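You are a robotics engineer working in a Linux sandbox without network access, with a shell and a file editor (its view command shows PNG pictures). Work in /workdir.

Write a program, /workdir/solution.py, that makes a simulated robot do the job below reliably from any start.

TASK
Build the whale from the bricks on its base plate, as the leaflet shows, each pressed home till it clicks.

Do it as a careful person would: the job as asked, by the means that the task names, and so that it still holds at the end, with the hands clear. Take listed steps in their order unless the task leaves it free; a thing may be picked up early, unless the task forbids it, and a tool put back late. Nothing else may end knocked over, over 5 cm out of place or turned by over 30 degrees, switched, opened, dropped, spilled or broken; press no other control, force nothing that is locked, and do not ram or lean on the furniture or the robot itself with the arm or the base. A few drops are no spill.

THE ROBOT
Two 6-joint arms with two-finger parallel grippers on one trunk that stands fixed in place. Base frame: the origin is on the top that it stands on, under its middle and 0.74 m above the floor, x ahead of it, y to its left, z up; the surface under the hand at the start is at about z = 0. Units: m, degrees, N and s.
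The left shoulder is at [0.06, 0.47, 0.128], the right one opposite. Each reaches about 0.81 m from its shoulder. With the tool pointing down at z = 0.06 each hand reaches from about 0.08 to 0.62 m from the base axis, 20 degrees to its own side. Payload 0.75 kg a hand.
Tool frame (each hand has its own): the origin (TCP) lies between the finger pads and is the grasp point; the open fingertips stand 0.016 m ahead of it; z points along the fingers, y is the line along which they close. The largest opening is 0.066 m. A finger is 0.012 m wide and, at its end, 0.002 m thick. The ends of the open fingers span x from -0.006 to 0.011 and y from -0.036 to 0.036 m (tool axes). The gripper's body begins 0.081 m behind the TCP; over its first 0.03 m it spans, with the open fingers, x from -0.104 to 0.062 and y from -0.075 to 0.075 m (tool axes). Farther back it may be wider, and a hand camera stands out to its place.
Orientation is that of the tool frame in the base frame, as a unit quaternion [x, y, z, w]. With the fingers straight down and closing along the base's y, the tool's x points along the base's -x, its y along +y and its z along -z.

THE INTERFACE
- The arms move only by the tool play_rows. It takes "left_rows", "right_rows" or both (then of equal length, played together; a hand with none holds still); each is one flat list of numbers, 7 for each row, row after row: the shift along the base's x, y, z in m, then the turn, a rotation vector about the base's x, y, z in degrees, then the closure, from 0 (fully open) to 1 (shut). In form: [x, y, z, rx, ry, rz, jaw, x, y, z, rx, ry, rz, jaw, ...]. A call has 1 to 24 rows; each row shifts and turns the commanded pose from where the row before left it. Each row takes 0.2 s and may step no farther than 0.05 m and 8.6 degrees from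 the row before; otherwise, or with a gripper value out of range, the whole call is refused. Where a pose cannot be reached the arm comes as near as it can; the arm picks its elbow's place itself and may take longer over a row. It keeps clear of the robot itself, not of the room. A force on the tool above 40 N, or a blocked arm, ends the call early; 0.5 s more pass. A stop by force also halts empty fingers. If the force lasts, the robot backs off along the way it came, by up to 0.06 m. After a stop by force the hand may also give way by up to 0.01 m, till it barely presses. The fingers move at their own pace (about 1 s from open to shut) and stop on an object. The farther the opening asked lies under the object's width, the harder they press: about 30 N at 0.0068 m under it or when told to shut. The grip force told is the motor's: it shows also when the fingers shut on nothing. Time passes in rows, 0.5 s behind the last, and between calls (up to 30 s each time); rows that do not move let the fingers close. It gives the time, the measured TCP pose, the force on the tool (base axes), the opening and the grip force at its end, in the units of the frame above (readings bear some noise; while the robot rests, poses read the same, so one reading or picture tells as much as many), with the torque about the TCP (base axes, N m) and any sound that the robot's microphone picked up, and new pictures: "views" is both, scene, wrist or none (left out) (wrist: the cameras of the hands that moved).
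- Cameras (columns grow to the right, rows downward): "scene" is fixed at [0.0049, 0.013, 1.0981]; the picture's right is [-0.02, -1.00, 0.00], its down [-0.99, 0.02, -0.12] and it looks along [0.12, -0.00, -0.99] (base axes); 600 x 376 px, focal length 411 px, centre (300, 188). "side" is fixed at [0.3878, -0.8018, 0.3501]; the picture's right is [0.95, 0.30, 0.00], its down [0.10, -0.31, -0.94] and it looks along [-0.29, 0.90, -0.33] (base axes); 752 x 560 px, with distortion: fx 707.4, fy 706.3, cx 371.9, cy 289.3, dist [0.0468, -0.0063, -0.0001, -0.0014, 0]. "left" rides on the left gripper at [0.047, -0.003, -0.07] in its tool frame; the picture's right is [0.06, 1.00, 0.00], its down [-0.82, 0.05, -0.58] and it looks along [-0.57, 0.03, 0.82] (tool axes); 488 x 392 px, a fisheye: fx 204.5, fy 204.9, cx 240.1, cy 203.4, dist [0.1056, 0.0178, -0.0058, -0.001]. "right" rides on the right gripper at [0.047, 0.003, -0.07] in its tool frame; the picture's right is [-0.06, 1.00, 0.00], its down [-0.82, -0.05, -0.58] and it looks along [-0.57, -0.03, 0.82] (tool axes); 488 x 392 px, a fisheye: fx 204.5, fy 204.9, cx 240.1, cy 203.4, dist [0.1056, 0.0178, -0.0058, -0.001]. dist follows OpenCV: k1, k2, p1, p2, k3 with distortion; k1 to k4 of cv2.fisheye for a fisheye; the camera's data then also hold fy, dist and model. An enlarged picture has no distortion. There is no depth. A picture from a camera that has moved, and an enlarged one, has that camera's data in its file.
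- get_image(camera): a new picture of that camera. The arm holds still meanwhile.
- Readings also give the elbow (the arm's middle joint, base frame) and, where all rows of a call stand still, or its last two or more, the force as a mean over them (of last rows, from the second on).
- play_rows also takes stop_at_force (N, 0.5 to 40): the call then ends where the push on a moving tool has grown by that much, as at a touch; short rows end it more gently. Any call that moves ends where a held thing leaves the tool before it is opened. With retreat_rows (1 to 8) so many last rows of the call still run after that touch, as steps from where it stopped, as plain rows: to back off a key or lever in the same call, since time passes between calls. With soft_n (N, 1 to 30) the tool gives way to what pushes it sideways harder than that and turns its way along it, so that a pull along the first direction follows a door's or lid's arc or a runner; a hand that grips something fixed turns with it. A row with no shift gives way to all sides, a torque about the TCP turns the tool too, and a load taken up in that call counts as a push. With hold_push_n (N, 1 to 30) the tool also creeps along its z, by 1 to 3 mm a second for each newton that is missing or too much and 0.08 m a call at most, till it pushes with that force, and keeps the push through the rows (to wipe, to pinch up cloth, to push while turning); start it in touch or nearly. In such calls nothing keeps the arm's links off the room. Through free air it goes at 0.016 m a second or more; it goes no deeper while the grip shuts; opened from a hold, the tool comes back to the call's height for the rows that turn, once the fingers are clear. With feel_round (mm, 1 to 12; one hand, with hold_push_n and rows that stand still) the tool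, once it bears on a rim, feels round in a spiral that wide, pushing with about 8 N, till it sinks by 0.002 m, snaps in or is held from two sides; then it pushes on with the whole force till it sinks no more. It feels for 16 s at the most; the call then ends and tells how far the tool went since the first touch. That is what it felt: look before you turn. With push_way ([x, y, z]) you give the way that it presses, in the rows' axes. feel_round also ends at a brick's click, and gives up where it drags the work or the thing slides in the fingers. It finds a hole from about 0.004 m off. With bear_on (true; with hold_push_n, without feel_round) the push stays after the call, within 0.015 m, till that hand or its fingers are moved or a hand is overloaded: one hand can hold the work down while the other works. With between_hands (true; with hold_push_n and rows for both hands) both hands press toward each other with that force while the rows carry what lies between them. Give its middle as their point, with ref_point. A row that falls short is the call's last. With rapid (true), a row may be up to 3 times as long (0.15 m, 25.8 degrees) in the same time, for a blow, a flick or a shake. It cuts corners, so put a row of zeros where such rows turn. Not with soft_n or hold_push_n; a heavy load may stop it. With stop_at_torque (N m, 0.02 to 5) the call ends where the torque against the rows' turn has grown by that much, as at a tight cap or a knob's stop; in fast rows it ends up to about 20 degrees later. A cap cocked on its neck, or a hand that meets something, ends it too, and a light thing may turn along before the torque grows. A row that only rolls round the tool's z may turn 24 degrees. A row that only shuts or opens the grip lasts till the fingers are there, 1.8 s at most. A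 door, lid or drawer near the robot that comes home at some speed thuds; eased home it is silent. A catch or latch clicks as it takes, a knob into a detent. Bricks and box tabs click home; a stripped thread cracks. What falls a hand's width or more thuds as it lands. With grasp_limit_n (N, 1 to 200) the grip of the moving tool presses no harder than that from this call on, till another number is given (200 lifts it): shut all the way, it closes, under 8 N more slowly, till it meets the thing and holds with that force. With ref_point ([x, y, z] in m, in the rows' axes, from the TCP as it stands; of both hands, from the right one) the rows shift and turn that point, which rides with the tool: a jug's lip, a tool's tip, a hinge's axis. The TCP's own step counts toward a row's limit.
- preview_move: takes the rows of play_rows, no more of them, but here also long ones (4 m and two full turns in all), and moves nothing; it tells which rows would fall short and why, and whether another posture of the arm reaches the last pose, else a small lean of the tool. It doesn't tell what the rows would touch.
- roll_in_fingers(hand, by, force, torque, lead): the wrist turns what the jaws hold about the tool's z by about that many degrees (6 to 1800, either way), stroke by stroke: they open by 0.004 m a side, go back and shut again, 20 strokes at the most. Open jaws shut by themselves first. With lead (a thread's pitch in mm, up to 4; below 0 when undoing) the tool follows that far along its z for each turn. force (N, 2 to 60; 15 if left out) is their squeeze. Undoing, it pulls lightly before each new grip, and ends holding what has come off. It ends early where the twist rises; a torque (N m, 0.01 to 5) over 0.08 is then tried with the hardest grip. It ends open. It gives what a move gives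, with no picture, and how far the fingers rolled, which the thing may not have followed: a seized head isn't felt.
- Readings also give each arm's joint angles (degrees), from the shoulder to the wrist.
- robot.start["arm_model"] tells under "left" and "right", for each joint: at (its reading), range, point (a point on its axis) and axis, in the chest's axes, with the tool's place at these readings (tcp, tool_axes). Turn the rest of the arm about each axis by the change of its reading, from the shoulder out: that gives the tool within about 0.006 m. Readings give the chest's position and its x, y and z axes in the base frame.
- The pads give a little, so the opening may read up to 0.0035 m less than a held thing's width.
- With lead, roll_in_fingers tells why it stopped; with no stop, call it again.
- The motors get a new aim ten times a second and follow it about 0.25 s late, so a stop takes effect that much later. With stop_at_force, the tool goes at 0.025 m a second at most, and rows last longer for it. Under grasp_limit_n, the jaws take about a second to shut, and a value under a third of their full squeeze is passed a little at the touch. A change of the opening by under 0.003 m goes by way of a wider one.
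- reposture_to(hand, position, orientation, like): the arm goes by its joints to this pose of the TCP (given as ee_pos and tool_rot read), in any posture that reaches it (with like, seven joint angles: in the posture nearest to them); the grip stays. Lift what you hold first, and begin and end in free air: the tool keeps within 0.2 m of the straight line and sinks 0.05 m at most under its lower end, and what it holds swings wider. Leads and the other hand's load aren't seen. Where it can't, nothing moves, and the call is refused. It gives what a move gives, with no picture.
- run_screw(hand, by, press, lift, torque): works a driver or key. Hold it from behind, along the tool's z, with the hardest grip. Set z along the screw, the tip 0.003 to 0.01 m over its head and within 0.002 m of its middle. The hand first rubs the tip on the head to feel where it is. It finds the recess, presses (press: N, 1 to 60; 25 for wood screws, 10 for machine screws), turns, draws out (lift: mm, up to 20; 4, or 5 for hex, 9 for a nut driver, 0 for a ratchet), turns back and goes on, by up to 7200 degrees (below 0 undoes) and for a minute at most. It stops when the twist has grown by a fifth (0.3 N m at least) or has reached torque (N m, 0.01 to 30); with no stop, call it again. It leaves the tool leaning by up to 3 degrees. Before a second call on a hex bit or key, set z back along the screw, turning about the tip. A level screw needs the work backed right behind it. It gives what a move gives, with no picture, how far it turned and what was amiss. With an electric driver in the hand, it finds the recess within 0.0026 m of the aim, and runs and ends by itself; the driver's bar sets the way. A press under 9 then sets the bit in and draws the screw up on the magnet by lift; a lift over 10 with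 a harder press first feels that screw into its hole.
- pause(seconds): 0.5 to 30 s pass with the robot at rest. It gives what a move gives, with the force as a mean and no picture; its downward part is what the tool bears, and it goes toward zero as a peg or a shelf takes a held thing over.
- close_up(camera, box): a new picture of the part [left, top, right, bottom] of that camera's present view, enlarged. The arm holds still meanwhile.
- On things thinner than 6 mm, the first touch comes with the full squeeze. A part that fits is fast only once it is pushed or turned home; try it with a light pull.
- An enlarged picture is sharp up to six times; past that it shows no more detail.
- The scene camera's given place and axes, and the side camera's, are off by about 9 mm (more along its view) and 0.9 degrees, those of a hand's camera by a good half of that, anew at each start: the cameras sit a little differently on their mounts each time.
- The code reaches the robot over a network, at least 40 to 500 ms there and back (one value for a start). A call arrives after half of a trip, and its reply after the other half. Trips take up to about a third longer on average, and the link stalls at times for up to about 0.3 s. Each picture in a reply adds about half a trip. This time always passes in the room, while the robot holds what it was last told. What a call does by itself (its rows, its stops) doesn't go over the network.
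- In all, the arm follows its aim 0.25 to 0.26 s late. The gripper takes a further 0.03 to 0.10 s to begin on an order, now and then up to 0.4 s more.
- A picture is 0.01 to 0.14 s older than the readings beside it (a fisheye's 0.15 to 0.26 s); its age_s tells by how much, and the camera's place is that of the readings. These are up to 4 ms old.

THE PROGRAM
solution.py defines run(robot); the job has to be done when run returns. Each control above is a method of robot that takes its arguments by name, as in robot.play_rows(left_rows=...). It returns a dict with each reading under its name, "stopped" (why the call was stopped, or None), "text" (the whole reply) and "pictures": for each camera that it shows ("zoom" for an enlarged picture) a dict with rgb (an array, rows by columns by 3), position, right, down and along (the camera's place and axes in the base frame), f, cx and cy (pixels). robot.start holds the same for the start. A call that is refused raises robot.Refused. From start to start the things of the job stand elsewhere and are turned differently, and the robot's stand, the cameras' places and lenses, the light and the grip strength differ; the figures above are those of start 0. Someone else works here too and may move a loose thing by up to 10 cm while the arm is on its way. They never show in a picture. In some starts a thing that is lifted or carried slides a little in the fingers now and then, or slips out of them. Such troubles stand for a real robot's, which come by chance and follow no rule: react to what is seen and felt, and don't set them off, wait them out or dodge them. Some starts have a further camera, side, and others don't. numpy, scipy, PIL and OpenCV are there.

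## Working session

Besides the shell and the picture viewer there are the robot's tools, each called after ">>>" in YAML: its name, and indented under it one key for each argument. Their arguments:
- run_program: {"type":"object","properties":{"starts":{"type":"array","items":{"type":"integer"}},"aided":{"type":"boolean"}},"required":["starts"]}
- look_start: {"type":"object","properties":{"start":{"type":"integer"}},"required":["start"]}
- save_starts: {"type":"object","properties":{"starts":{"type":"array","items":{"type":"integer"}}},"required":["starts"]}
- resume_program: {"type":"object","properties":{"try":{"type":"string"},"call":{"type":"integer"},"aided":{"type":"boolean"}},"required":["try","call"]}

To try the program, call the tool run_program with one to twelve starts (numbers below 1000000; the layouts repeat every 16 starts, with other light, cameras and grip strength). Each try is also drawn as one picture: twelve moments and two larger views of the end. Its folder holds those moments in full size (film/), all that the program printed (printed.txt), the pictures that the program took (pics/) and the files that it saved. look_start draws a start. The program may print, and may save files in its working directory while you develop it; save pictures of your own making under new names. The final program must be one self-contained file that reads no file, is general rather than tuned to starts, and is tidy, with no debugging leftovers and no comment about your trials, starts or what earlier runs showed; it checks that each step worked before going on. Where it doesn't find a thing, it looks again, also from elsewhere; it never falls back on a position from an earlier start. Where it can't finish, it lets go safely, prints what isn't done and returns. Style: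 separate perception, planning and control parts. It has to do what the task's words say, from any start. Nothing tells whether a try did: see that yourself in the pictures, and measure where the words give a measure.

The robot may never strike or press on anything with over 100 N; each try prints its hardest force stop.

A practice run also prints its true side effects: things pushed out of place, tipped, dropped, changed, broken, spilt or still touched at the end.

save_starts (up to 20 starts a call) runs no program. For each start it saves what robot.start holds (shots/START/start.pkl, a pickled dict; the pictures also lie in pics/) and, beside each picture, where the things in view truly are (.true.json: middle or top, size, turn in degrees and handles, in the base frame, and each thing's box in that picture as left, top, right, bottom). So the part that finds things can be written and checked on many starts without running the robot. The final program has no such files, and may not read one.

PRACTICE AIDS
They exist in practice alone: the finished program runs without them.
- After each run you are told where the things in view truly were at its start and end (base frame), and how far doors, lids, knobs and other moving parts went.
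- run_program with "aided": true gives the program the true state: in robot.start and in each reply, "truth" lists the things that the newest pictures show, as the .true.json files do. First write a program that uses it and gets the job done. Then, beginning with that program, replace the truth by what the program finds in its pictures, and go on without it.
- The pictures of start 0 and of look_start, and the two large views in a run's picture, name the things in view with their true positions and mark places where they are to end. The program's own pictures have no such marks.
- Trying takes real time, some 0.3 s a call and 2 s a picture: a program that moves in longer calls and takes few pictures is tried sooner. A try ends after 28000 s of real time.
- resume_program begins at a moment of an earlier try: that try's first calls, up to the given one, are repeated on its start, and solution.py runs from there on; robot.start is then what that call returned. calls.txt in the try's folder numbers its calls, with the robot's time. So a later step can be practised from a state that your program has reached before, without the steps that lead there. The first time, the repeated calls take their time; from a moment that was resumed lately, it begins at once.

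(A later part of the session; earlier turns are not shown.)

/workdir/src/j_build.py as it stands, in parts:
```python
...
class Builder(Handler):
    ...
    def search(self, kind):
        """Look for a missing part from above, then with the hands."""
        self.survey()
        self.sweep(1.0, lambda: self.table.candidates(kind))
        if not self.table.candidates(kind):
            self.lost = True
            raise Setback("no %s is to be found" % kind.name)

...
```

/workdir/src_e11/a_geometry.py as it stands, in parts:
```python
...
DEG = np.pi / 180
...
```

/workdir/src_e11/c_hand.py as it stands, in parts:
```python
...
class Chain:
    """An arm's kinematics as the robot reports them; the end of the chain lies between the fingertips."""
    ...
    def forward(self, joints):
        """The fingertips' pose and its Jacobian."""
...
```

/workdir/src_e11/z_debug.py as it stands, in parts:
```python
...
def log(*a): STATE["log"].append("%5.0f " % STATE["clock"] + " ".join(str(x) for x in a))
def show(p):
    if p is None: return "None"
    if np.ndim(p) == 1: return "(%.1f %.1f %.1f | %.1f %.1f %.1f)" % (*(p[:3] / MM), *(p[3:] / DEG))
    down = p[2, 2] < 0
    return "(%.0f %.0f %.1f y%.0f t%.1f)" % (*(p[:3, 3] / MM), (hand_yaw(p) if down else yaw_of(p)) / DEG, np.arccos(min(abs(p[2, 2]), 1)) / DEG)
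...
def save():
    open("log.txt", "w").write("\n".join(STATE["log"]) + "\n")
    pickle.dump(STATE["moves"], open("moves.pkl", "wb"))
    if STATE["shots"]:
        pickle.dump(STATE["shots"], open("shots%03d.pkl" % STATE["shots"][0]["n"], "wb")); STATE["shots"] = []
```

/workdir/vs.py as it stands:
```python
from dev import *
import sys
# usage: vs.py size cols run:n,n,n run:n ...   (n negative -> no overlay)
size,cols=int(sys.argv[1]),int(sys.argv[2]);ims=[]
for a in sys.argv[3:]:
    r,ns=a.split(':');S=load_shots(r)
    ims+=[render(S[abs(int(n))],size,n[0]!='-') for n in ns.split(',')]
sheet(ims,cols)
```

```bash
cd /workdir && cat src/g_arm.py src/h_look.py
```

```text
# =============================================================================
# Control: one arm
# =============================================================================

class Setback(Exception):
    """Something did not go as planned."""


class Ear:
    """Follows the sounds of the bricks: a click as one goes home, a pop as one comes off."""

    def __init__(self):
        self.clicked = False

    def listen(self, reply):
        for line in reply["text"].splitlines():
            if line.startswith("heard") and ("click" in line or "pop" in line):
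                self.clicked = line.rfind("click") > line.rfind("pop")
            if "heard" in line: log(line)  #DBG


class Arm:
    """Moves the fingertips of one arm, allowing for the joints' offsets, friction and softness.

    `load` is the kind of part in the fingers and `held` its pose in their frame; `mount` is the camera's.
    """

    PLAY = np.array([0.28, 0.65, 0.35, 0.12, 0.15, 0.3]) * DEG
    FINEST = np.array([0.02, 0.04, 0.04, 0.04, 0.04, 0.1]) * DEG
    STIFFNESS = np.array([43, 265, 227, 10, 37, 10.4])
    SAG = np.array([0, 1.85, 1.8, 0, 0, 0]) * DEG
    SHOULDER, SHOULDER_AND_WRIST = 1, [1, 3, 4, 5]
    ROW_SHIFT, ROW_TURN, MOST_ROWS = 0.048, 8.4 * DEG, 24

    def __init__(self, robot, side, ear):
        self.robot, self.side, self.ear = robot, side, ear
        self.chain = Chain(robot.start, side)
        self.reach = Reach(self.chain)
        self.calibration = Calibration(self.chain)
        self.lens = Picture(robot.start["pictures"][side])
        self.told_mount = inverse(self.chain.forward(self.chain.home)[0]) @ self.lens.frame
        self.mount = self.told_mount
        self.load = self.held = None
        self.pressing = self.stopped = False
        self._read(robot.start)
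        self.aim = self.joints
        self.set_opening(self.opening)

    # --- state ---------------------------------------------------------------

    def _read(self, reply):
        tcp = pose(reply[self.side + "_ee_pos"], Rotation.from_quat(reply[self.side + "_tool_rot"]).as_matrix())
        guess = np.array(reply[self.side + "_joint angles"])[Chain.JOINTS] * DEG
        self.joints = self.chain.solve(tcp @ TCP_TO_TIPS, guess)[0]
        self.opening, self.clock = reply[self.side + "_grip_width"], reply["clock"]
        self.ear.listen(reply)
        self.force = np.array(reply[self.side + "_force"])  #DBG
        STATE["clock"] = reply["clock"]  #DBG

    def tips_at(self, joints):
        return self.chain.forward(joints + self.calibration.offsets)[0]

    @property
    def tips(self):
        return self.tips_at(self.joints)

    @property
    def camera(self):
        return self.tips @ self.mount

    @property
    def grips_a_part(self):
        return self.closure == 1 and self.opening > 2 * PITCH - 5 * MM

    def outline(self):
        """Points round the hand and the part in it, in the fingertips' frame."""
        points = hand_points(max(self.opening, (1 - self.closure) * OPEN_WIDTH))
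        if self.load is None:
            return points
        return np.r_[points, apply(self.held, np.r_[ring_round(self.load.shape), self.load.shape.corners])]

    def joints_for(self, tips, near):
        offsets = self.calibration.offsets
        return self.chain.solve(tips, near + offsets)[0] - offsets

    def trimmed(self, tips, near):
        """Joint angles that give the place and heading of `tips` by shoulder and wrist alone.

        These joints are the easiest to move by a fraction of a millimetre; the hand leans a little for it.
        """
        joints, free = near.copy(), np.ix_([0, 1, 2, 5], self.SHOULDER_AND_WRIST)
        for _ in range(2):
            now, jacobian = self.chain.forward(joints + self.calibration.offsets)
            joints[self.SHOULDER_AND_WRIST] += np.linalg.solve(jacobian[free], difference(tips, now)[[0, 1, 2, 5]])
        return joints

    # --- rows ----------------------------------------------------------------

    def _aims(self, path):
        """The motors' aims along a path of joint angles: a turning joint is led by the play that friction leaves."""
        aims, last, lead, idle = [], self.joints, np.zeros(6), np.zeros(6)
        for joints in path:
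            turning = np.abs(joints - last) > self.FINEST
            idle = np.where(turning, 0, idle + 1)
            lead = np.where(turning, np.sign(joints - last) * self.PLAY, lead * (idle < 2))
            last = np.where(turning, joints, last)
            aims.append(joints + lead)
        return aims

    def _command(self, aim):
        """The pose to command for an aim: shoulder and elbow sag in proportion to their levers."""
        return self.chain.forward(aim + self.SAG * self.chain.forward(aim)[1][2])[0] @ inverse(TCP_TO_TIPS)

    def _play(self, aims, pressing=False):
        """Play one row for each aim. In free air, a part of the miss that is left corrects the aim as it is known."""
        places = [self._command(aim) for aim in [self.aim] + aims]
        rows = []
        for here, there in zip(places, places[1:]):
            step = difference(there, here)
            count = 1 + int(max(np.linalg.norm(step[:3]) / self.ROW_SHIFT, np.linalg.norm(step[3:]) / self.ROW_TURN))
            rows += [[*(step[:3] / count), *(step[3:] / count / DEG), self.closure]] * count
        before = (self.joints, self.aim)  #DBG
        self.pressing = False
        for batch in np.array_split(rows, 1 + (len(rows) - 1) // self.MOST_ROWS):
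            reply = self.robot.play_rows(**{self.side + "_rows": batch.ravel().tolist()})
            self._read(reply)
            self.aim, self.stopped = self.joints, bool(reply["stopped"])
            if self.stopped:
                raise Setback("the %s arm was stopped: %s" % (self.side, reply["stopped"]))
        self.pressing = pressing
        lead = np.clip(0.4 * (aims[-1] - self.joints), -self.PLAY, self.PLAY)
        self.aim = aims[-1] if pressing else self.joints + lead
        STATE["moves"].append((self.side, STATE["clock"], before, np.array(aims), self.joints, pressing, self.force))  #DBG
        if self.load is not None and not self.grips_a_part:
            log("opening", self.opening)  #DBG
            raise Setback("the %s slipped out of the fingers" % self.load.name)

    # --- in free air ---------------------------------------------------------

    def follow(self, places, step=0.04):
        """Carry the fingertips through the poses, by straight pieces."""
        path, here = [self.joints], self.tips
        for there in places:
            change = difference(there, here)
            count = 1 + int(max(np.linalg.norm(change[:3]) / step, np.linalg.norm(change[3:]) / (7.5 * DEG)))
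            for k in range(1, count + 1):
                path.append(self.joints_for(nudged(here, change * k / count), path[-1]))
            here = there
        self._play(self._aims(path[1:] + [path[-1]] * 2))
        log("  follow %s n%d miss %s F %s" % (self.side, len(path), show(difference(here, self.tips)), self.force))  #DBG

    def rise(self, height):
        self.follow([raised(self.tips, height)], 12 * MM)

    def settle(self, tips, aside, slack):
        """Make up what the fingertips miss of that pose, but for so much sideways and in height. False if held up."""
        held_up = 0
        for attempt in range(6):
            miss = difference(self.tips, tips)
            held_up = held_up + 1 if miss[2] > 2.5 * MM else 0
            close = np.linalg.norm(miss[:2]) < aside and abs(miss[2]) < slack + 0.15 * MM * attempt
            if close or held_up == 2 or miss[2] > 6 * MM or attempt == 5:
                return not held_up
            self._play(self._aims([self.trimmed(tips, self.joints)] * 3))
            log("  trim miss %s" % show(difference(tips, self.tips)))  #DBG

    def set_opening(self, opening):
        """The fingers go to this opening with the next move."""
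        self.closure = float(np.clip(1 - opening / OPEN_WIDTH, 0, 1))

    def grip(self, opening):
        """Move the fingers to this opening now; at 0 they shut on whatever is between them."""
        self.set_opening(opening)
        self._play([self.joints])

    # --- in touch ------------------------------------------------------------

    def _give(self, force):
        """How far past their places the joints have to be aimed for the fingertips to push down with that force."""
        jacobian = self.chain.forward(self.joints + self.calibration.offsets)[1]
        return -force * jacobian[2] / self.STIFFNESS * (0, 1, 1, 0, 0, 0)

    def hop(self, tips, force, lift=3 * MM):
        """Lift clear by the shoulder, shift by the wrist, and come down at `tips` with a light force."""
        goal = self.trimmed(tips, self.joints)
        clear, over = self.joints.copy(), self.trimmed(raised(tips, lift), goal)[self.SHOULDER]
        clear[self.SHOULDER] = min(clear[self.SHOULDER], over)
        above = goal.copy()
        above[self.SHOULDER] = clear[self.SHOULDER]
        aims = self._aims([clear] * (1 + self.pressing) + [above] * 3 + [(above + goal) / 2, goal])
        self._play(aims + [aims[-1] + self._give(force)], pressing=True)
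        log("  hop way", (goal - clear) / DEG, "left", (goal - self.joints) / DEG, "F", self.force)  #DBG

    def press(self, force, travel):
        """Push straight down with that force, on a thing that may give way by `travel`."""
        aim = self.trimmed(raised(self.tips, -travel), self.joints) + self._give(force)
        aim[self.SHOULDER] += self.PLAY[self.SHOULDER]
        self._play(list(np.linspace(self.aim, aim, 7)[1:]) + [aim], pressing=True)
        log("  press %.0f F" % force, self.force, "click", self.ear.clicked)  #DBG

    def drag(self, shift, force):
        """Slide the fingertips along the table while they push down with that force."""
        start, path = self.tips, [self.joints]
        for share in np.linspace(0, 1, 2 + int(np.linalg.norm(shift) / (4 * MM)))[1:]:
            path.append(self.joints_for(pose(share * shift) @ start, path[-1]))
        self._play([aim + self._give(force) for aim in self._aims(path[1:] + path[-1:])], pressing=True)
        log("  drag miss", show(difference(pose(shift) @ start, self.tips)), self.force)  #DBG

    def relax(self):
        """Take the push off, without moving away."""
        if self.pressing:
            self._play(list(np.linspace(self.aim, self.joints, 4)[1:]))

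    # --- the hand's camera ---------------------------------------------------

    def look(self, points=None):
        """An enlarged picture of the given points (base frame), or of all that is under the hand."""
        middle, half = self.lens.size * (0.5, 0.36), 122
        if points is not None:
            pixels = self.lens.project(apply(inverse(self.camera), points))
            low, high = np.maximum(pixels.min(0) - 6, 0), np.minimum(pixels.max(0) + 6, self.lens.size)
            half = np.clip((high - low).max() / 2, 42, half)
            middle = np.clip((low + high) / 2, half + 16, self.lens.size - half - 16)
        reply = self.robot.close_up(camera=self.side, box=[int(v) for v in np.r_[middle - half, middle + half]])
        self.ear.listen(reply)
        picture = Picture(reply["pictures"]["zoom"])
        self.joints = self.chain.solve(picture.frame @ inverse(self.told_mount), self.joints)[0]
        picture.frame = self.camera
        return picture

    def covers(self, margin=0.7 * MM):
        """What the robot itself hides from the hand's camera: its fingers, the part between them and its mast."""
        back = inverse(self.mount)
        covers = [(Fingers(self.opening), back, margin)]
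        if self.load is not None:
            covers.append((self.load.body, back @ self.held, margin))
        if np.linalg.norm(self.tips[:2, 3]) < 0.22:
            covers.append((MAST, inverse(self.camera), 4 * MM))
        return covers

    def see_load(self, picture, whale=(), steady=True):
        """See how the part sits in the fingers; it may have slid or swung. The whale's cover may hide some of it."""
        swings = [pose(rotation=rot((0, angle * DEG, 0))) for angle in (0, -14, 14, -28, 28)]
        fit = fit_near(picture, self.load, [inverse(self.mount) @ swing @ self.held for swing in swings],
                       cover(self.covers()[0], *whale), steady)
        shot("held", picture, (self.load.body, fit))  #DBG
        log("  held %.2f" % fit.score, "slid", show(difference(self.mount @ fit.pose, self.held)), "at", (self.mount @ fit.pose)[:3, 3] / MM)  #DBG
        if fit.score < WEAK_FIT:
            raise Setback("the %s is not to be seen in the fingers" % self.load.name)
        self.held = self.mount @ fit.pose

    def learn_from(self, fit, track=None, floor=None):
        """Correct the joints' offsets by a look at a flat thing; returns that thing's pose in the base frame."""
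        self.calibration.add(object() if track is None else track, self.joints, self.mount @ fit.pose, floor)
        return self.camera @ fit.pose

    def find_own_fingers(self):
        """Measure where the camera sits on the hand; returns that pose and the score of the match."""
        pictures = []
        for opening in (60 * MM, 30 * MM):
            self.grip(opening)
            span = apply(self.tips, [(0, -0.045, 0), (0, 0.045, 0), (0, 0, -0.02)])
            pictures.append((self.look(span), self.opening))
        place, score = find_fingertips(pictures, inverse(self.told_mount))
        shot("fingers", pictures[0][0], (Fingers(pictures[0][1]), Fit(place, score)))  #DBG
        log("fingers %.2f" % score, show(difference(inverse(place), self.told_mount)))  #DBG
        return inverse(place), score


# =============================================================================
# Control: getting about and looking round
# =============================================================================

class Surveyor:
    """Moves the arms over the table and keeps its map up to date.

    `lost` tells that the whereabouts of the part in work are in doubt, and `last_seen` is where it was last seen
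    or held. `vantages` are the places from which it has been looked for.
    """

    LOOKOUTS = [(0.07, 0.24), (0.22, 0.47), (0.13, 0.07), (0.24, 0.26), (0.4, 0.46), (0.36, 0.22), (0.28, 0.05)]

    def __init__(self, robot):
        self.robot, self.ear, self.table = robot, Ear(), Table()
        self.arms = {arm.reach: arm for arm in (Arm(robot, "left", self.ear), Arm(robot, "right", self.ear))}
        self.at_work = self.last_seen = None
        self.lost, self.vantages = False, []

    @property
    def planner(self):
        return Planner(self.table, list(self.arms))

    # --- getting about -------------------------------------------------------

    def park(self, arm):
        """Take the hand out of the other arm's way and out of the overhead camera's view."""
        goal = hand_down(0.3, 1.02 * arm.reach.shoulder[1], 0.2, 0.0)
        if self.at_work is arm:
            self.travel(arm, goal)
            self.at_work = None
        elif np.linalg.norm(difference(goal, arm.tips)[:3]) > 0.03:
            arm.follow([raised(arm.tips, max(0.2 - arm.tips[2, 3], 0)), goal])

    def travel(self, arm, goal):
        """Carry the hand to the goal; only one arm at a time is over the table."""
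        if self.at_work not in (None, arm):
            self.park(self.at_work)
        self.at_work = arm
        log("travel", arm.side, show(goal))  #DBG
        if STATE["clock"] > STATE["until"]: save(); raise SystemExit  #DBG
        arm.follow(self.planner.route(arm.reach, arm.tips, goal, arm.outline()), 0.045)
        if np.linalg.norm(difference(goal, arm.tips)[:3]) > 20 * MM:
            raise Setback("the %s hand did not get where it was sent" % arm.side)

    def go_over(self, reach, tips, least=LOOSE_TOP + Planner.HOVER):
        """Bring the open hand of the arm with that reach above the pose, clear of the whale; returns the arm."""
        arm = self.arms.get(reach)
        if arm is not None:
            arm.set_opening(OPEN_WIDTH)
            lift = Obstacles(assembly_boxes(self.table)).lift_over(apply(tips, arm.outline()), 8 * MM)
            self.travel(arm, raised(tips, max(lift + HEADROOM, least - tips[2, 3])))
        return arm

    def go_to_see(self, point):
        """Bring a hand to where its camera shows that point, each time from another side; returns the arm or None."""
        reach, tips = self.planner.viewpoint(point, self.vantages)
        if reach is not None:
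            self.vantages.append(apply(tips, CAMERA_FROM_TIPS))
        return self.go_over(reach, tips)

    def go_over_seat(self, step, least):
        _, reach, grip = self.planner.best_seater(step)
        return self.go_over(reach, self.table.base @ self.planner.seating(reach, step, grip)[1] @ grip, least)

    # --- taking stock --------------------------------------------------------

    def survey(self):
        """Map the table from above, with both arms out of the way."""
        if self.at_work is not None:
            self.park(self.at_work)
        self.table.see_from_above(overhead_picture(self.robot))
        for arm in self.arms.values():
            if self.table.base is None:
                self.table.see_from_above(Picture(self.robot.get_image(camera=arm.side)["pictures"][arm.side]))
        if self.table.base is None:
            raise Setback("the base plate is not to be seen")

    def choose_heading(self):
        """The bare base plate is alike from both ends: point the whale so that its seats are easiest to reach."""
        options = []
        for _ in range(2):
            self.table.base = self.table.base @ flat_pose(0, 0, 0, np.pi)
            planner = self.planner
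            options.append((sum(min(planner.best_seater(step)[0], 20) for step in LEAFLET), self.table.base))
        self.table.base = min(options, key=lambda option: option[0])[1]
        log("heading", [o[0] for o in options], show(self.table.base))  #DBG

    def get_bearings(self):
        """Map the table and calibrate the arms, so that all three cameras see the base plate at one place."""
        table, arms, places = self.table, list(self.arms.values()), []
        for arm in arms:
            self.park(arm)
        self.survey()
        self.choose_heading()
        from_above = table.base
        for arm in arms:
            self.find_fingers(arm)
            track = object()
            for side in (-1, 1):
                self.view_base(arm, side * 25 * DEG, side * 40 * MM, track)
            places.append(table.base)
        if not (alike(*places, 50 * MM, 9 * DEG) and alike(table.base, from_above, 65 * MM, 9 * DEG)):
            raise Setback("the base plate has moved")
        swings = np.array([np.cross((0, 0, 1), table.base[:3, 3] - arm.reach.shoulder) for arm in arms])
        turns = np.linalg.solve(swings[:, :2].T * (1, -1), difference(places[1], places[0])[:2])
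        for arm, turn in zip(arms, turns):
            arm.calibration.offsets[0] += turn * arm.chain.axes[0, 2]
        table.base = nudged(table.base, turns[1] * np.r_[swings[1], 0, 0, 1])
        table.correct_overview(difference(table.base, from_above))
        log("bearings", turns / DEG, show(difference(places[1], places[0])), show(difference(table.base, from_above)))  #DBG

    def find_fingers(self, arm):
        """Measure where the hand's camera sits, by a look at the fingers against the plain board."""
        side, best = np.sign(arm.reach.shoulder[1]), 0.0
        for along, turn in ((0.3, 0), (0.2, 15), (0.26, -15)):
            self.travel(arm, hand_down(*apply(self.table.board, (-side * along, -0.02, 0.1)), (turn - side * 90) * DEG))
            mount, score = arm.find_own_fingers()
            if score > best:
                arm.mount, best = mount, score
            if best > 0.9:
                break
        if best < 0.6:
            raise Setback("the %s camera does not show its fingers" % arm.side)
        arm.set_opening(OPEN_WIDTH)

    def scan(self, arm, radius=0.13, picture=None):
        """Map what lies round the hand; returns the sightings."""
        picture = picture or arm.look()
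        if arm.load is not None:
            arm.see_load(picture)
        middle = arm.tips[:3, 3]
        seen = self.table.see_from_hand(picture, arm.covers(2 * MM), middle, radius)
        for part in seen:
            part.inspected |= (part.whole or part.score > Sighting.CLEAR) and part.distance(middle) < 0.06
        return seen

    def sweep(self, most_seen, done):
        """Scan the places of which the overhead camera sees at most that share, the worst first, till done."""
        overview, lookouts = self.table.overview, []
        for reach, (x, y) in itertools.product(self.arms, self.LOOKOUTS):
            point = np.array([x, y * np.sign(reach.shoulder[1]), 0.13])
            near = np.linalg.norm(overview.points[..., :2] - point[:2], axis=2) < 0.09
            lookouts.append((overview.bare[near].mean(), reach, point))
        for seen, reach, point in sorted(lookouts, key=lambda lookout: lookout[0]):
            if done() or seen > most_seen:
                return
            planner = self.planner
            views = [hand_down(*point, yaw) for yaw in np.arange(-180, 180, 45) * DEG]
            self.arms[reach].set_opening(OPEN_WIDTH)
            self.travel(self.arms[reach], min(views, key=lambda tips: planner.strain(reach, tips)))
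            self.scan(self.arms[reach], 0.17)

    # --- looking at the base plate -------------------------------------------

    def view_base(self, arm, turn=0.0, aside=0.0, track=None):
        """Find the base plate from a height at which the hand's camera shows all of it; returns the picture."""
        table = self.table
        height = max(0.1, apply(table.base, table.assembly.corners())[:, 2].max() + 0.06)
        tips = hand_down(*table.base[:2, 3], height, arm.reach.bearing(table.base[:3, 3]) + turn)
        tips[:3, 3] = arm.reach.towards(apply(tips, (0.02, aside, 0)), 40 * MM)
        self.travel(arm, tips)
        picture = arm.look(surroundings(table.base, BASE_PLATE.shape, 60 * MM))
        fit = table.see_base(picture, arm.covers(2 * MM), FAINT_FIT if self.lost else WEAK_FIT)
        if fit is None:
            self.survey()
            raise Setback("the base plate is not where it was")
        table.base = table.standing(arm.learn_from(fit, track, Board.FLOOR))
        picture.frame = arm.camera
        log("calib %.2f" % fit.score, fit.rivalled, show(table.base), arm.calibration.offsets / DEG)  #DBG
        return picture

    def look_down_on(self, arm, grip):
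        """Bring the hand over the pose `grip` in the base plate's frame, and see where the base plate is."""
        table = self.table
        for _ in range(4):
            expected, goal = table.base, table.base @ grip
            if not self.planner.attainable(arm.reach, goal):
                raise Setback("the base plate is out of reach")
            lift = Obstacles(assembly_boxes(table)).lift_over(apply(goal, arm.outline()), 20 * MM)
            self.travel(arm, raised(goal, max(lift + HEADROOM, 20 * MM)))
            picture = arm.look(surroundings(expected, BASE_PLATE.shape, 15 * MM))
            if arm.load is not None:
                arm.see_load(picture)
            fit = table.see_base(picture, arm.covers())
            if fit is None:
                self.survey()
                continue
            base = arm.learn_from(fit, floor=Board.FLOOR)
            table.base = table.standing(base)
            log("hover %.2f" % fit.score, fit.rivalled, show(difference(base, expected)), arm.calibration.offsets / DEG)  #DBG
            if fit.rivalled and not alike(base, expected, 7 * MM):
                self.view_base(arm)
            elif alike(base @ grip, goal, 20 * MM, 10 * DEG):
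                return base
        raise Setback("the base plate is not where it was")

    def measure_base(self, picture, base, covers):
        base = self.table.track_base(picture, base, covers)
        if base is None:
            raise Setback("the base plate is not where it was")
        return base

    def views_of(self, point, step):
        """Look at that place from several sides in turn; yields the arm and its picture."""
        table = self.table
        if np.linalg.norm((point - table.base[:3, 3])[:2]) > 0.09:
            for _ in range(2):
                arm = self.go_to_see(point)
                if arm is not None:
                    picture = arm.look()
                    self.scan(arm, picture=picture)
                    yield arm, picture
            return
        arm = self.go_over_seat(step, step.seat[2, 3] + 50 * MM)
        picture = arm.look(surroundings(table.base, BASE_PLATE.shape, 30 * MM))
        fit = table.see_base(picture, arm.covers(2 * MM), FAINT_FIT)
        if fit is not None:
            table.base = table.standing(picture.frame @ fit.pose)
            yield arm, picture
        for turn in (-35 * DEG, 35 * DEG):
            yield arm, self.view_base(arm, turn)
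```

```bash
cd /workdir && grep -n "def route" -A62 src/f_plan.py; grep -n "^HEADROOM\|^LOOSE_TOP\|HOVER *=" src/*.py; cat dev.py | head -40; grep -n "^ *4[0-9][0-9] \|^3[89][0-9] " runs/037_start5/calls.txt | sed -n '10,28p'
```

```text
477:    def route(self, reach, start, goal, points):
478-        """Fingertip poses from start to goal; a hand goes into a steep lean, or out of it, only on the spot.
479-
480-        `points` outline the hand and its load in the fingertips' frame.
481-        """
482-        stops = [start] + [hand_down(*tips[:3, 3], hand_yaw(tips)) for tips in (start, goal) if is_steep(tips)] + [goal]
483-        return [place for ends in zip(stops, stops[1:]) for place in self.leg(reach, *ends, points)] + [goal]
484-
485-    def leg(self, reach, start, goal, points):
486-        """A piece of a route: above all that is low, clear of all that is tall and of the arm's foot."""
487-        ends = start[:3, 3], goal[:3, 3]
488-        twists = reach.twist(start), reach.twist(goal)
489-        whale = Obstacles(assembly_boxes(self.table))
490-        vias = [np.mean(ends, 0)] + [np.array([x, y, 0]) for x in np.arange(0.12, 0.4, 0.06)
491-                                     for y in reach.shoulder[1] * np.arange(0, 0.9, 0.125)]
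492-        best, best_cost = None, np.inf
493-        for via in vias:
494-            marks = np.r_[0, np.cumsum([np.linalg.norm((via - end)[:2]) for end in ends])] + (0, 1e-6, 2e-6)
495-            if marks[-1] > best_cost:
496-                continue
497-            count = int(max(marks[-1] / 0.025, abs(twists[1] - twists[0]) / (6 * DEG))) + 2
498-            way = np.linspace(0, marks[-1], count)
499-            path = np.array([np.interp(way, marks, values) for values in zip(ends[0], via, ends[1])]).T
500-            yaws = reach.bearing(path) + np.linspace(*twists, count)
501-            leans = np.linspace(lean_of(start), lean_of(goal), count)
502-            places = np.array([hand_down(x, y, 0, yaw) @ pose(rotation=rot(lean))
503-                               for (x, y, _), yaw, lean in zip(path, yaws, leans)])
504-            swept = np.array([apply(place, points) for place in places])
505-            needed = np.maximum(whale.lift_over(swept, 12 * MM), LOOSE_TOP - swept[..., 2].min(1)) + HEADROOM
506-            needed = (needed - np.maximum(np.abs(way[:, None] - way) - 0.02, 0)).max(1)
507-            places[:, 2, 3] = heights = np.maximum(needed, np.linspace(ends[0][2], ends[1][2], count))
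508-            room = self.tall.room(swept + heights[:, None, None] * (0, 0, 1))
509-            radius = np.linalg.norm((path - reach.shoulder)[:, :2], axis=1)
510-            cost = (marks[-1] + np.abs(np.diff(heights)).sum() + 20 * shortfall(room, 30 * MM, way)
511-                    + 4 * shortfall(radius, 0.22, way)
512-                    + 30 * np.maximum(2 * MM - reach.spare(reach.under_wrist(places)), 0).max())
513-            if cost < best_cost:
514-                best, best_cost = list(places), cost
515-        return best
516-
517-
518-# =============================================================================
519-# Planning: a part over its seat
520-# =============================================================================
521-
522-def studs_under(table, step):
523-    """The studs that the step's part is to grip, in its seat's frame."""
524-    studs = apply(inverse(step.seat), table.assembly.studs())
525-    return studs[(np.abs(studs) < np.r_[step.kind.shape.half, MM]).all(1)]
526-
527-
528-def finger_room(table, tips):
529-    """How far the fingertips, at that pose in the base plate's frame, stay above the studs next to them."""
530-    ends = apply(tips, [(x, y, 0) for x in (-TIP_HALF, TIP_HALF) for y in (-20 * MM, 20 * MM)])
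531-    offsets = ends[:, None] - (table.assembly.studs() + (0, 0, STUD_H))
532-    return offsets[np.linalg.norm(offsets[..., :2], axis=2) < 10 * MM, 2].min(initial=np.inf)
533-
534-
535-def lie_of(shape, place):
536-    """How a part lies at `place` in its seat's frame: how far it is aside, and how high."""
537-    lies = place @ flat_pose(0, 0, 0, wrap(yaw_of(place), shape.symmetry) - yaw_of(place))
538-    feet = np.c_[shape.outline, np.zeros(len(shape.outline))] * 0.75
539-    log("lies", show(difference(lies, np.eye(4))), "aside %.2f" % (np.linalg.norm((apply(lies, feet) - feet)[:, :2], axis=1).max() / MM))  #DBG
src/f_plan.py:7:LOOSE_TOP = Board.FLOOR + BRICK_H + STUD_H
src/f_plan.py:8:HEADROOM = 14 * MM
src/f_plan.py:303:    HOVER = 35 * MM
import glob,pickle,time,os
import numpy as np
np.set_printoptions(linewidth=220,suppress=True,precision=2)
for f in sorted(glob.glob('/workdir/src/[a-z]_*.py')): exec(compile(open(f).read(),f,'exec'),globals())
def shape_of(n):
    if 'base' in n: return Shape(10,6,PLATE_H)
    h=PLATE_H if 'plate' in n else BRICK_H
    if 'round' in n: return Shape(2,2,h,'round')
    if 'slop' in n: return Shape(2,2,h,'slope')
    return Shape(6 if 'six' in n else 4 if 'four' in n else 3 if 'three' in n else 2,2,h)
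def draw(pic,items,s=1,gamma=0.7):
    im=cv2.resize(((pic.rgb/255.)**gamma*255).astype(np.uint8),None,fx=s,fy=s,interpolation=cv2.INTER_CUBIC)
    for body,T,hid in items:
        P,_,k=visible_edges(pic,body,T,hid,1.2*MM)
        for p in (pic.project(apply(T,P))+.5)*s-.5: cv2.circle(im,tuple(np.round(p*16).astype(int)),8,(255,0,255),-1,cv2.LINE_AA,4)
    return im
def sheet(ims,cols,name='v/l.png',size=None):
    if size: ims=[cv2.resize(i,(size,size),interpolation=cv2.INTER_AREA) for i in ims]
    h=max(i.shape[0] for i in ims);w=max(i.shape[1] for i in ims)
    ims=[np.pad(i,((0,h-i.shape[0]),(0,w-i.shape[1]),(0,0))) for i in ims]
    while len(ims)%cols: ims.append(ims[0]*0)
    cv2.imwrite(name,np.vstack([np.hstack(ims[i:i+cols]) for i in range(0,len(ims),cols)])[:,:,::-1])
def last(n=1): return sorted(glob.glob('/workdir/runs/*'),key=os.path.getmtime)[-n]
def mosaic(L):
    d=dict(L['scene']);z=4
    im=cv2.resize(d['rgb'],None,fx=z,fy=z,interpolation=cv2.INTER_CUBIC)
    for b,t in L['tiles']: im[b[1]*z:b[3]*z,b[0]*z:b[2]*z]=t['rgb']
    d.update(rgb=im,f=d['f']*z,cx=d['cx']*z,cy=d['cy']*z)
    return Picture(d)
def mosaic(L):
    d=dict(L['scene']);z=4
    im=cv2.resize(d['rgb'],None,fx=z,fy=z,interpolation=cv2.INTER_CUBIC)
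    for b,t in L['tiles']:
        part=im[b[1]*z:b[3]*z,b[0]*z:b[2]*z]
        part[:]=np.clip(t['rgb']*(part.mean((0,1))/t['rgb'].mean((0,1))),0,255)
    d.update(rgb=im,f=d['f']*z,cx=d['cx']*z,cy=d['cy']*z)
    return Picture(d)
def kind_of(n):
    s=shape_of(n)
    for k in LOOSE_KINDS+[BASE_PLATE]:
389:389 733.4 s close_up
390:390 736.0 s play_rows
391:391 738.2 s play_rows
392:392 739.7 s play_rows
393:393 741.0 s play_rows
394:394 743.0 s play_rows
395:395 746.3 s play_rows
396:396 746.7 s close_up
397:397 750.0 s play_rows
398:398 750.3 s close_up
399:399 752.5 s play_rows
400:400 754.1 s play_rows
401:401 755.9 s play_rows
402:402 756.3 s close_up
403:403 761.3 s play_rows
404:404 763.1 s play_rows
405:405 764.8 s play_rows
406:406 766.4 s play_rows
407:407 766.8 s close_up
```

```bash
cd /workdir && ls shots | head -30; cat > t66.py <<'E'
from dev import *
st=pickle.load(open('shots/5/start.pkl','rb'))
ch=Chain(st,'right')
m=pickle.load(open('runs/037_start5/moves.pkl','rb'))
off=np.array([-2.45,-0.54,0.16,4.79,-0.45,0.03])*DEG
for s,c,b,aims,j,p,F in m:
    if 735<c<767:
        print(c,F,'end',show(ch.forward(j+off)[0]))
        if len(aims)>5: print('   ',' '.join(show(ch.forward(a+off)[0]) for a in aims))
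E
OMP_NUM_THREADS=1 python3 t66.py;  python3 vs.py 380 4 037_start5:106,107,108,109
```

```text
0
1
10
11
12
13
14
15
2
3
4
5
6
7
8
9
736.0 [-0.7 -1.3 -0.5] end (267 -185 22.3 y60 t0.8)
    (265 -186 61.3 y60 t1.0) (265 -186 43.9 y60 t0.5) (266 -187 34.5 y60 t0.6) (265 -187 25.0 y60 t0.7) (265 -187 15.6 y60 t0.7) (265 -187 15.6 y60 t0.6) (267 -185 21.0 y60 t0.9)
738.2 [-1.1 -2.3  5.2] end (267 -185 17.9 y60 t0.8)
    (267 -185 20.3 y60 t0.7) (267 -185 18.7 y60 t0.6) (267 -186 17.2 y60 t0.6) (267 -186 15.7 y60 t0.6) (266 -186 14.1 y60 t0.7) (266 -187 12.6 y60 t0.9) (266 -187 12.6 y60 t0.9)
739.7 [ 0.  -0.1 -1.2] end (267 -185 17.9 y60 t0.8)
741.0 [ 0.1 -1.2 -1.9] end (266 -185 18.0 y60 t0.8)
743.0 [-3.6 -4.4 -0.8] end (265 -186 44.8 y60 t0.9)
746.3 [ 2.8  1.2 -0.5] end (174 -346 68.2 y62 t0.7)
    (266 -184 51.5 y60 t1.3) (254 -208 49.6 y61 t0.8) (242 -229 52.1 y61 t0.7) (230 -249 54.5 y62 t0.6) (217 -270 56.9 y62 t0.4) (206 -290 59.4 y62 t0.3) (194 -310 61.8 y62 t0.2) (182 -330 64.2 y62 t0.1) (170 -350 66.6 y62 t0.2) (170 -350 66.6 y62 t0.2) (170 -348 66.4 y61 t0.0) (170 -348 66.4 y61 t0.0)
750.0 [ 1.4  3.6 -0.8] end (166 -344 16.9 y60 t0.3)
    (165 -346 68.3 y60 t0.2) (165 -346 52.2 y60 t0.9) (165 -347 39.7 y60 t0.9) (165 -347 27.2 y60 t0.9) (165 -347 14.8 y60 t0.9) (165 -347 14.8 y60 t0.9) (167 -345 18.0 y60 t0.0)
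752.5 [ 0.1  1.7 -1.4] end (168 -345 3.3 y60 t0.1)
754.1 [ 2.9  0.4 -0.3] end (167 -345 3.4 y60 t0.2)
755.9 [-0.1 -2.2  1.9] end (166 -345 26.3 y60 t0.4)
763.1 [-0.3 -0.4 -1.1] end (393 -113 47.9 y-35 t0.3)
764.8 [4.3 5.2 0.2] end (393 -113 63.7 y-35 t0.5)
766.4 [ 3.3  3.7 -0.7] end (393 -113 63.9 y-35 t0.5)
```

View /workdir/v/l.png

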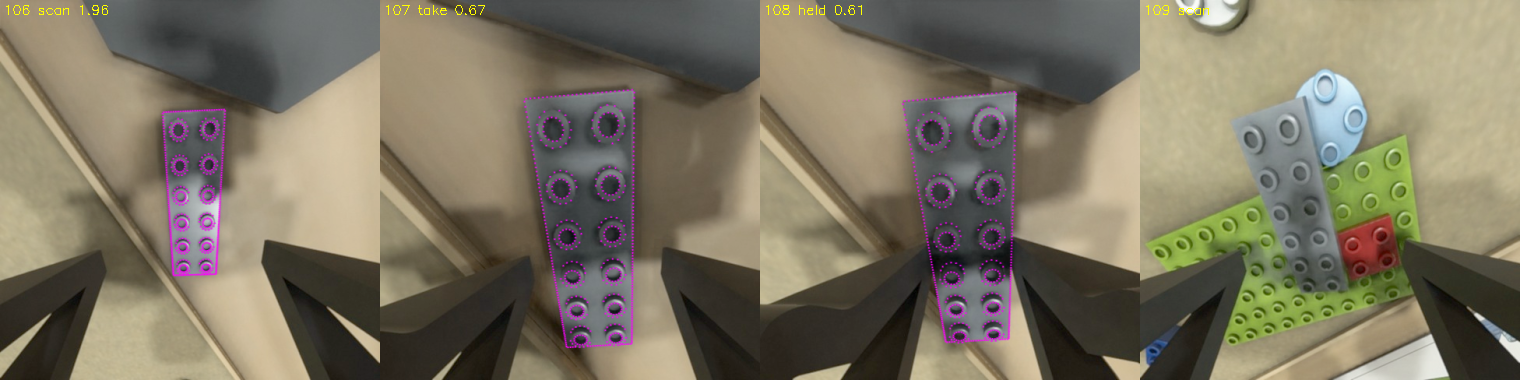

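```bash
cd /workdir && python3 - <<'E'
import glob,re
n=0;big=[]
for f in sorted(glob.glob('runs/0[23]*_start*/log.txt')):
    if not any(k in f for k in ('028','029','030','031','032','033','034','037')): continue
    step='';prev=''
    for l in open(f):
        if 'STEP' in l: step=l.split('STEP')[1].strip()
        if 'travel' in l: prev='travel'
        elif 'hop' in l: prev='hop'
        elif ' grip ' in l: prev='grip'
        m=re.search(r'held ([\d.]+) slid \(([^|]*)\|([^)]*)\)',l)
        if m:
            t=list(map(float,m[2].split()));r=list(map(float,m[3].split()))
            if prev=='travel':
                n+=1
                if max(map(abs,r))>4 or max(map(abs,t))>3: big.append((f[5:18],l.split()[0],step,m[1],t,r))
            prev=''
print(n,len(big))
for b in big[:50]: print(b)
E
```

```text
746 18
('028_start64/l', '375', '5 blue 2x4 brick', '0.57', [0.0, -0.1, 4.2], [0.3, -0.2, 0.0])
('028_start69/l', '280', '2 grey 2x6 plate', '0.65', [-1.3, -0.1, 0.4], [0.9, -14.0, -0.2])
('028_start78/l', '253', '1 white 2x3 brick', '0.67', [0.2, 0.1, 3.3], [-0.1, 0.8, -0.1])
('028_start79/l', '448', '4 red 2x2 plate', '0.46', [2.5, -0.3, -10.5], [-0.2, 0.4, -0.2])
('029_start53/l', '246', '2 grey 2x6 plate', '0.69', [-1.2, -0.1, 0.6], [0.8, -12.8, -0.3])
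('029_start63/l', '114', '0 white 2x4 brick', '0.65', [0.1, 0.0, 3.7], [0.2, -0.1, -0.2])
('029_start69/l', '271', '2 grey 2x6 plate', '0.63', [-1.5, -0.0, 0.4], [0.7, -15.9, -0.2])
('029_start69/l', '359', '4 red 2x2 plate', '0.67', [-0.3, -0.1, 3.5], [0.9, 0.1, 0.2])
('029_start71/l', '517', '7 blue 2x2 brick', '0.64', [0.3, -0.0, 3.8], [0.0, 1.2, -0.1])
('029_start72/l', '474', '7 blue 2x2 brick', '0.65', [0.2, 0.1, 4.8], [-0.2, 1.0, -0.1])
('029_start81/l', '89', '0 white 2x4 brick', '0.71', [-0.1, -0.2, 3.4], [0.6, -0.7, 0.1])
('031_start16/l', '617', '6 blue sloped brick', '0.61', [0.7, -0.1, 5.9], [0.9, 2.4, 0.9])
('031_start16/l', '846', '8 grey 2x4 plate', '0.37', [0.3, 3.4, 2.4], [-0.2, 5.6, -0.4])
('033_start111/', '616', '9 blue sloped brick', '0.62', [-0.4, 0.2, 3.3], [-0.3, -1.4, -0.7])
('033_start115/', '460', '9 blue sloped brick', '0.79', [-1.6, 0.1, 3.8], [-0.2, -0.1, -0.1])
('033_start116/', '411', '9 blue sloped brick', '0.64', [0.3, 0.0, 4.4], [-0.0, 1.1, 0.2])
('033_start117/', '213', '2 grey 2x6 plate', '0.68', [-1.0, -0.1, 0.4], [0.6, -11.6, -0.2])
('037_start3/lo', '162', '0 white 2x4 brick', '0.70', [-0.1, 0.2, 4.5], [-0.2, -0.4, -0.1])
```

```bash
cd /workdir && sed -n 1,200p src/f_plan.py
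```

```text
# =============================================================================
# Planning: what is in the way
# =============================================================================

LOOSE_TOP = Board.FLOOR + BRICK_H + STUD_H
HEADROOM = 14 * MM
MOST_LEAN, STEEPEST_LEAN = 27 * DEG, 78 * DEG
MOST_FALL = 42 * MM
CAMERA_FROM_TIPS = np.array([47, 0, -86]) * MM
HAND_BODY = np.array([(x, side * y, -back) for side in (1, -1) for x, y, back in (
    (62, 20, 74), (35, 20, 74), (62, 30, 97), (25, 75, 97), (0, 75, 97), (-25, 75, 97), (-40, 45, 97), (-70, 27, 97),
    (-104, 25, 97), (-104, 0, 97), (-104, 25, 130), (30, 30, 160), (-30, 30, 160), (30, 30, 215), (-30, 30, 215))]) * MM


def hand_down(x, y, z, yaw):
    """Fingertip pose with the fingers straight down; at yaw 0 they close along y, the camera on the -x side."""
    return flat_pose(x, y, z, yaw) @ pose(rotation=np.diag([-1.0, 1.0, -1.0]))


def hand_yaw(tips):
    return np.arctan2(-tips[0, 1], tips[1, 1])


def lean_of(tips):
    """How the hand is turned from upright, as a rotation vector in its own axes."""
    return rotvec(hand_down(0, 0, 0, hand_yaw(tips))[:3, :3].T @ tips[:3, :3])


def is_steep(tips):
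    return np.linalg.norm(lean_of(tips)) > MOST_LEAN + 6 * DEG


def finger_points(opening):
    half = [(x, opening / 2 + TIP_THICK + TAPER_OUT * h, -h)
            for h in np.array([0, 3, 6, 10, 15, 22, 32, 45, 60]) * MM
            for x in (-TIP_HALF - TAPER_FAR * h, 0, TIP_HALF + TAPER_NEAR * h)]
    half += [(x, min(opening / 2, PITCH + 3 * MM), 0) for x in (-TIP_HALF, TIP_HALF)]
    return np.r_[half, np.multiply(half, (1, -1, 1))]


def hand_points(opening):
    """Points on the outside of the hand, in the fingertips' frame."""
    return np.r_[finger_points(opening), HAND_BODY]


def board_room(tips):
    """How far the body of a leaning hand stays above the board and its rim."""
    return apply(tips, HAND_BODY)[:, 2].min() - Board.RIM_TOP - MM


class Obstacles:
    """Upright boxes with rounded corners that stand on the table: (pose, half sizes, corner radius, top)."""

    def __init__(self, boxes):
        places, halves, radii, tops = zip(*boxes)
        self.back = np.array([inverse(upright(place))[:2] for place in places])
        self.half, self.radius, self.top = np.array(halves), np.array(radii), np.array(tops)

    def gaps(self, points):
        """Sideways distance of each point from each box."""
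        beyond = np.abs(np.einsum("nij,...j->...ni", self.back[..., :2], points[..., :2]) + self.back[..., 3])
        beyond -= self.half
        return np.linalg.norm(np.maximum(beyond, 0), axis=-1) + np.minimum(beyond.max(-1), 0) - self.radius

    def rooms(self, points):
        """The clearance of a set of points from each box; height above a box counts for more than distance from it."""
        return np.maximum(self.gaps(points), 3 * (points[..., 2:] - self.top)).min(-2)

    def room(self, points):
        return self.rooms(points).min(-1)

    def lift_over(self, points, margin):
        """How far a set of points has to rise to pass over all boxes that are nearer than the margin."""
        return np.where(self.gaps(points) < margin, self.top - points[..., 2:], -1.0).max((-1, -2))


def part_box(shape, place):
    radius = shape.half[0] if shape.form == "round" else 0.0
    return place, shape.half - radius, radius, place[2, 3] + shape.height + STUD_H


def assembly_boxes(table):
    return [part_box(shape, table.base @ seat) for shape, seat in table.assembly.members]


def low_obstacles(table, reaches, apart_from=None):
    """The whale, the loose parts, the board's rim and the feet of the arms."""
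    boxes = [] if isinstance(apart_from, Body) else assembly_boxes(table)
    for part in table.loose:
        if part is not apart_from:
            shape = part.kind.shape if part.known else BLUE_2X2.shape
            boxes.append(part_box(shape, table.standing(part.pose)))
    for axis, sign in itertools.product((0, 1), (-1, 1)):
        middle, half = np.zeros(3), Board.HALF.copy()
        middle[axis], half[axis] = sign * (half[axis] - Board.RIM_WIDTH / 2), Board.RIM_WIDTH / 2
        boxes.append((table.board @ pose(middle), half, 0.0, Board.RIM_TOP))
    return Obstacles(boxes + [(pose(reach.shoulder), (0, 0), 0.1, 0.015) for reach in reaches])


def tall_obstacles(table, reaches):
    """The leaflet, which leans back behind the board, the robot's mast and the columns of its arms."""
    boxes = [(pose((x, 0, 0)), (0, 0), radius, top) for x, radius, top in (
        (0, 0.048, 0.065), (0, 0.032, 0.11), (-0.008, 0.023, 0.135), (-0.02, 0.023, 0.17), (-0.06, 0.045, 1.0))]
    boxes += [(pose(reach.shoulder), (0, 0), radius, top) for reach in reaches
              for radius, top in ((0.062, 0.075), (0.048, 0.18))]
    for top in np.arange(0.02, 0.29, 0.02):
        front = Board.HALF[1] + 14 * MM + 0.5 * (top - 0.01)
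        boxes.append((table.board @ pose((0, front + 0.1, 0)), (0.26, 0.1), 0.0, top))
    return Obstacles(boxes)


class Reach:
    """Where an arm can hold its hand upright. `caution` is a further distance to keep from the robot itself."""

    MOST_TWIST = 163 * DEG
    NEAREST = 0.125
    TWISTS, NEAREST_LOW = np.array([0, 45, 130, 180]) * DEG, np.array([138, 177, 177, 158]) * MM

    def __init__(self, chain):
        self.shoulder = chain.shoulder
        wrist = chain.points[4]
        self.length = np.linalg.norm(chain.points[2] - self.shoulder) + np.linalg.norm(wrist - chain.points[2])
        self.hand = np.linalg.norm(chain.tool[:3, 3] - wrist) + TIP_AHEAD
        self.caution = 0.0

    def bearing(self, point):
        return np.arctan2(point[..., 1] - self.shoulder[1], point[..., 0] - self.shoulder[0])

    def spare(self, point):
        """How much farther the arm could stretch with the fingertips at that point; below 0 where it can't."""
        radius = np.linalg.norm((point - self.shoulder)[..., :2], axis=-1)
        farthest = np.sqrt(np.maximum(self.length ** 2 - (point[..., 2] + self.hand - self.shoulder[2]) ** 2, 0))
        outwards = self.bearing(point) * np.sign(self.shoulder[1])
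        barred = (radius < self.NEAREST) | (outwards < -135 * DEG) | (outwards > 50 * DEG)
        return np.where(barred, -1.0, farthest - radius)

    def under_wrist(self, tips):
        """Where the fingertips would be if the hand were set upright about its wrist."""
        return tips[..., :3, 3] - self.hand * (tips[..., :3, 2] + (0, 0, 1))

    def twist(self, tips):
        return wrap(hand_yaw(tips) - self.bearing(tips[:3, 3]))

    def wrist_turn(self, tips):
        """How far the last joint has to turn for a hand that may lean; infinite where the wrist can't bend so."""
        wrist = apply(tips, (0, 0, -self.hand))
        span = np.linalg.norm(wrist - self.shoulder)
        slope = np.arccos(min(span / self.length, 1)) - np.arcsin((wrist - self.shoulder)[2] / span)
        _, across, along = tips[:3, :3].T @ rot((0, 0, self.bearing(wrist))) @ rot((0, slope, 0))
        if along[2] > -0.3 or along[0] < -0.42:
            return np.inf
        return max(np.arccos(np.clip(across @ unit((0, -along[2], along[1])), -1, 1)), abs(self.twist(tips)))

    def leeway(self, tips):
        """How much nearer to the arm's own column a low hand could come; how near depends on the wrist's twist."""
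        body, wrist = np.linalg.norm((apply(tips, [(0, 0, -0.09), (0, 0, -self.hand)]) - self.shoulder)[:, :2], axis=1)
        nearest = np.interp(abs(self.twist(tips)), self.TWISTS, self.NEAREST_LOW)
        return min(body - nearest, wrist - self.NEAREST_LOW[0]) - self.caution

    def towards(self, point, spare):
        """The point, or the nearest one to it that the arm reaches with so much to spare."""
        short = spare - self.spare(point)
        return point - unit((point - self.shoulder) * (1, 1, 0)) * short if 0 < short < 1 else point


# =============================================================================
# Planning: grasps, places to put a part down, and routes
# =============================================================================

class Grasp:
    """A way to take a part: the fingertips' pose in its frame. Only a plain grasp serves to seat the part."""

    OPENINGS = np.array([46, 42, 38]) * MM

    def __init__(self, tips, oddities, width=2 * PITCH):
        self.tips, self.oddities, self.plain, self.width = tips, oddities, oddities == 0, width
        self.openings = np.minimum(self.OPENINGS + width - 2 * PITCH, OPEN_WIDTH)
        self.opening = self.openings[0]

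    def fit_in(self, place, obstacles):
        """Choose the opening that leaves most room on both sides of the fingers, and return that room."""
        rooms = [min(obstacles.room(apply(place @ self.tips, hand_points(opening))), (opening - self.width) / 2)
                 for opening in self.openings]
        self.opening = self.openings[np.argmax(rooms)]
        return max(rooms)


def grasps_of(shape, plain_only=False):
    """Plain grasps go across the middle. The odd ones lean, or sit off the middle, high up, askew or lengthwise."""
    low = 2.8 * MM
    level = shape.height - 11 * MM if shape.height > PLATE_H else low
    ways = [(0, level, 0, 0)]
    if shape.height > PLATE_H:
        ways.append((-7 * MM * (shape.form == "slope"), shape.height - 4 * MM, 0, 1))
    if shape.columns > 2:
        ways += [(sign * (shape.half[0] - 12 * MM), level, 0, 1) for sign in (-1, 1)]
    elif shape.form == "slope":
        ways.append((0, low, 90, 2))
```

```bash
cd /workdir && for r in 033_start117 029_start53 029_start69 032_start101 030_start85; do echo $r; [ -f runs/$r/log.txt ] && awk '/STEP 2/{f=1} f{print; if(/hover/) exit}' runs/$r/log.txt | grep -E "travel|held|grip|take [0-9]|scan \[|hover" | cut -c1-170; done
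```

```text
033_start117
  196 travel right (175 -353 66.4 y63 t0.0)
  200 scan [grey 2x6 plate 2.10 (167 -344 -1.2 y60 t0.1), white round plate 0.11 (100 -376 -0.6 y71 t0.3)]
  203 take 0.73 (0.1 -1.0 0.4 | 0.1 -0.2 -0.0) [-2.85 -0.57  0.38  4.92 -0.89 -0.03] leeway 18
  207 grip 30.7 (-1.2 -1.0 -0.3 | -0.6 -0.0 -0.2)
  208   #32 held
  208   held 0.69 slid (0.1 -0.1 -0.8 | 0.3 -0.1 -0.1) at [ 1.54 -0.1   2.32]
  208 travel right (397 -109 55.9 y-35 t0.8)
  213   #33 held
  213   held 0.68 slid (-1.0 -0.1 0.4 | 0.6 -11.6 -0.2) at [ 0.52 -0.16  2.71]
  213 hover 0.73 False (0.7 -4.4 0.6 | 0.2 -0.1 0.2) [-2.84 -0.46  0.2   4.92 -0.77 -0.08]
029_start53
  225 travel right (173 -353 66.4 y63 t0.0)
  229 scan [grey 2x6 plate 2.03 (166 -346 -1.3 y59 t0.2)]
  236 take 0.73 (0.8 -0.8 0.9 | 0.0 -0.2 -0.0) [-2.86 -0.58  0.39  4.94 -0.19  0.86] leeway 17
  240 grip 30.8 (-1.2 -0.7 -0.2 | 0.1 0.2 0.1)
  241   #34 held
  241   held 0.68 slid (0.5 -0.1 0.4 | 0.5 0.0 0.2) at [ 1.73 -0.11  3.42]
  241 travel right (397 -111 57.0 y-36 t0.3)
  246   #35 held
  246   held 0.69 slid (-1.2 -0.1 0.6 | 0.8 -12.8 -0.3) at [ 0.55 -0.19  4.05]
  246 hover 0.69 False (-1.5 -3.5 0.5 | -0.5 0.1 0.0) [-2.86 -0.52  0.31  5.   -0.2   0.83]
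029_start69
  245 travel right (172 -353 66.4 y63 t0.0)
  250 scan [grey 2x6 plate 2.08 (164 -347 -1.6 y61 t0.3)]
  259 take 0.72 (0.6 -0.9 0.6 | 0.0 -0.3 -0.0) [-2.98 -0.63  0.43  5.14  0.02 -1.31] leeway 14
  263 grip 30.8 (-0.6 -0.5 -0.5 | -0.2 0.1 -0.3)
  265   #31 held
  265   held 0.67 slid (-0.2 -0.1 -0.3 | 0.3 -0.2 0.0) at [ 0.51 -0.08  3.03]
  265 travel right (391 -112 56.6 y-34 t0.3)
  271   #32 held
  271   held 0.63 slid (-1.5 -0.0 0.4 | 0.7 -15.9 -0.2) at [-0.94 -0.13  3.38]
  271 hover 0.71 False (2.0 -4.6 0.8 | -1.0 -0.1 0.1) [-2.98 -0.49  0.22  5.24  0.05 -1.36]
032_start101
030_start85
```

```bash
cd /workdir && ls shots/5/pics runs/033_start117/film; python3 - <<'E'
from PIL import Image
a=Image.open('start0/pics/000_side.png'); b=Image.open('shots/5/pics/000_scene.png')
out=Image.new('RGB',(1500,600))
out.paste(a,(0,0)); out.paste(b.crop((380,130,600,310)).resize((733,600),Image.BICUBIC),(760,0))
out.save('v/l.png')
E
```

```text
runs/033_start117/film:
00_0s.png
01_30s.png
02_68s.png
03_98s.png
04_125s.png
05_161s.png
06_213s.png
07_266s.png
08_333s.png
09_412s.png
10_538s.png
11_656s.png

shots/5/pics:
000_left.json
000_left.png
000_left.true.json
000_right.json
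000_right.png
000_right.true.json
000_scene.json
000_scene.png
000_scene.true.json
000_side.json
000_side.png
000_side.true.json
```

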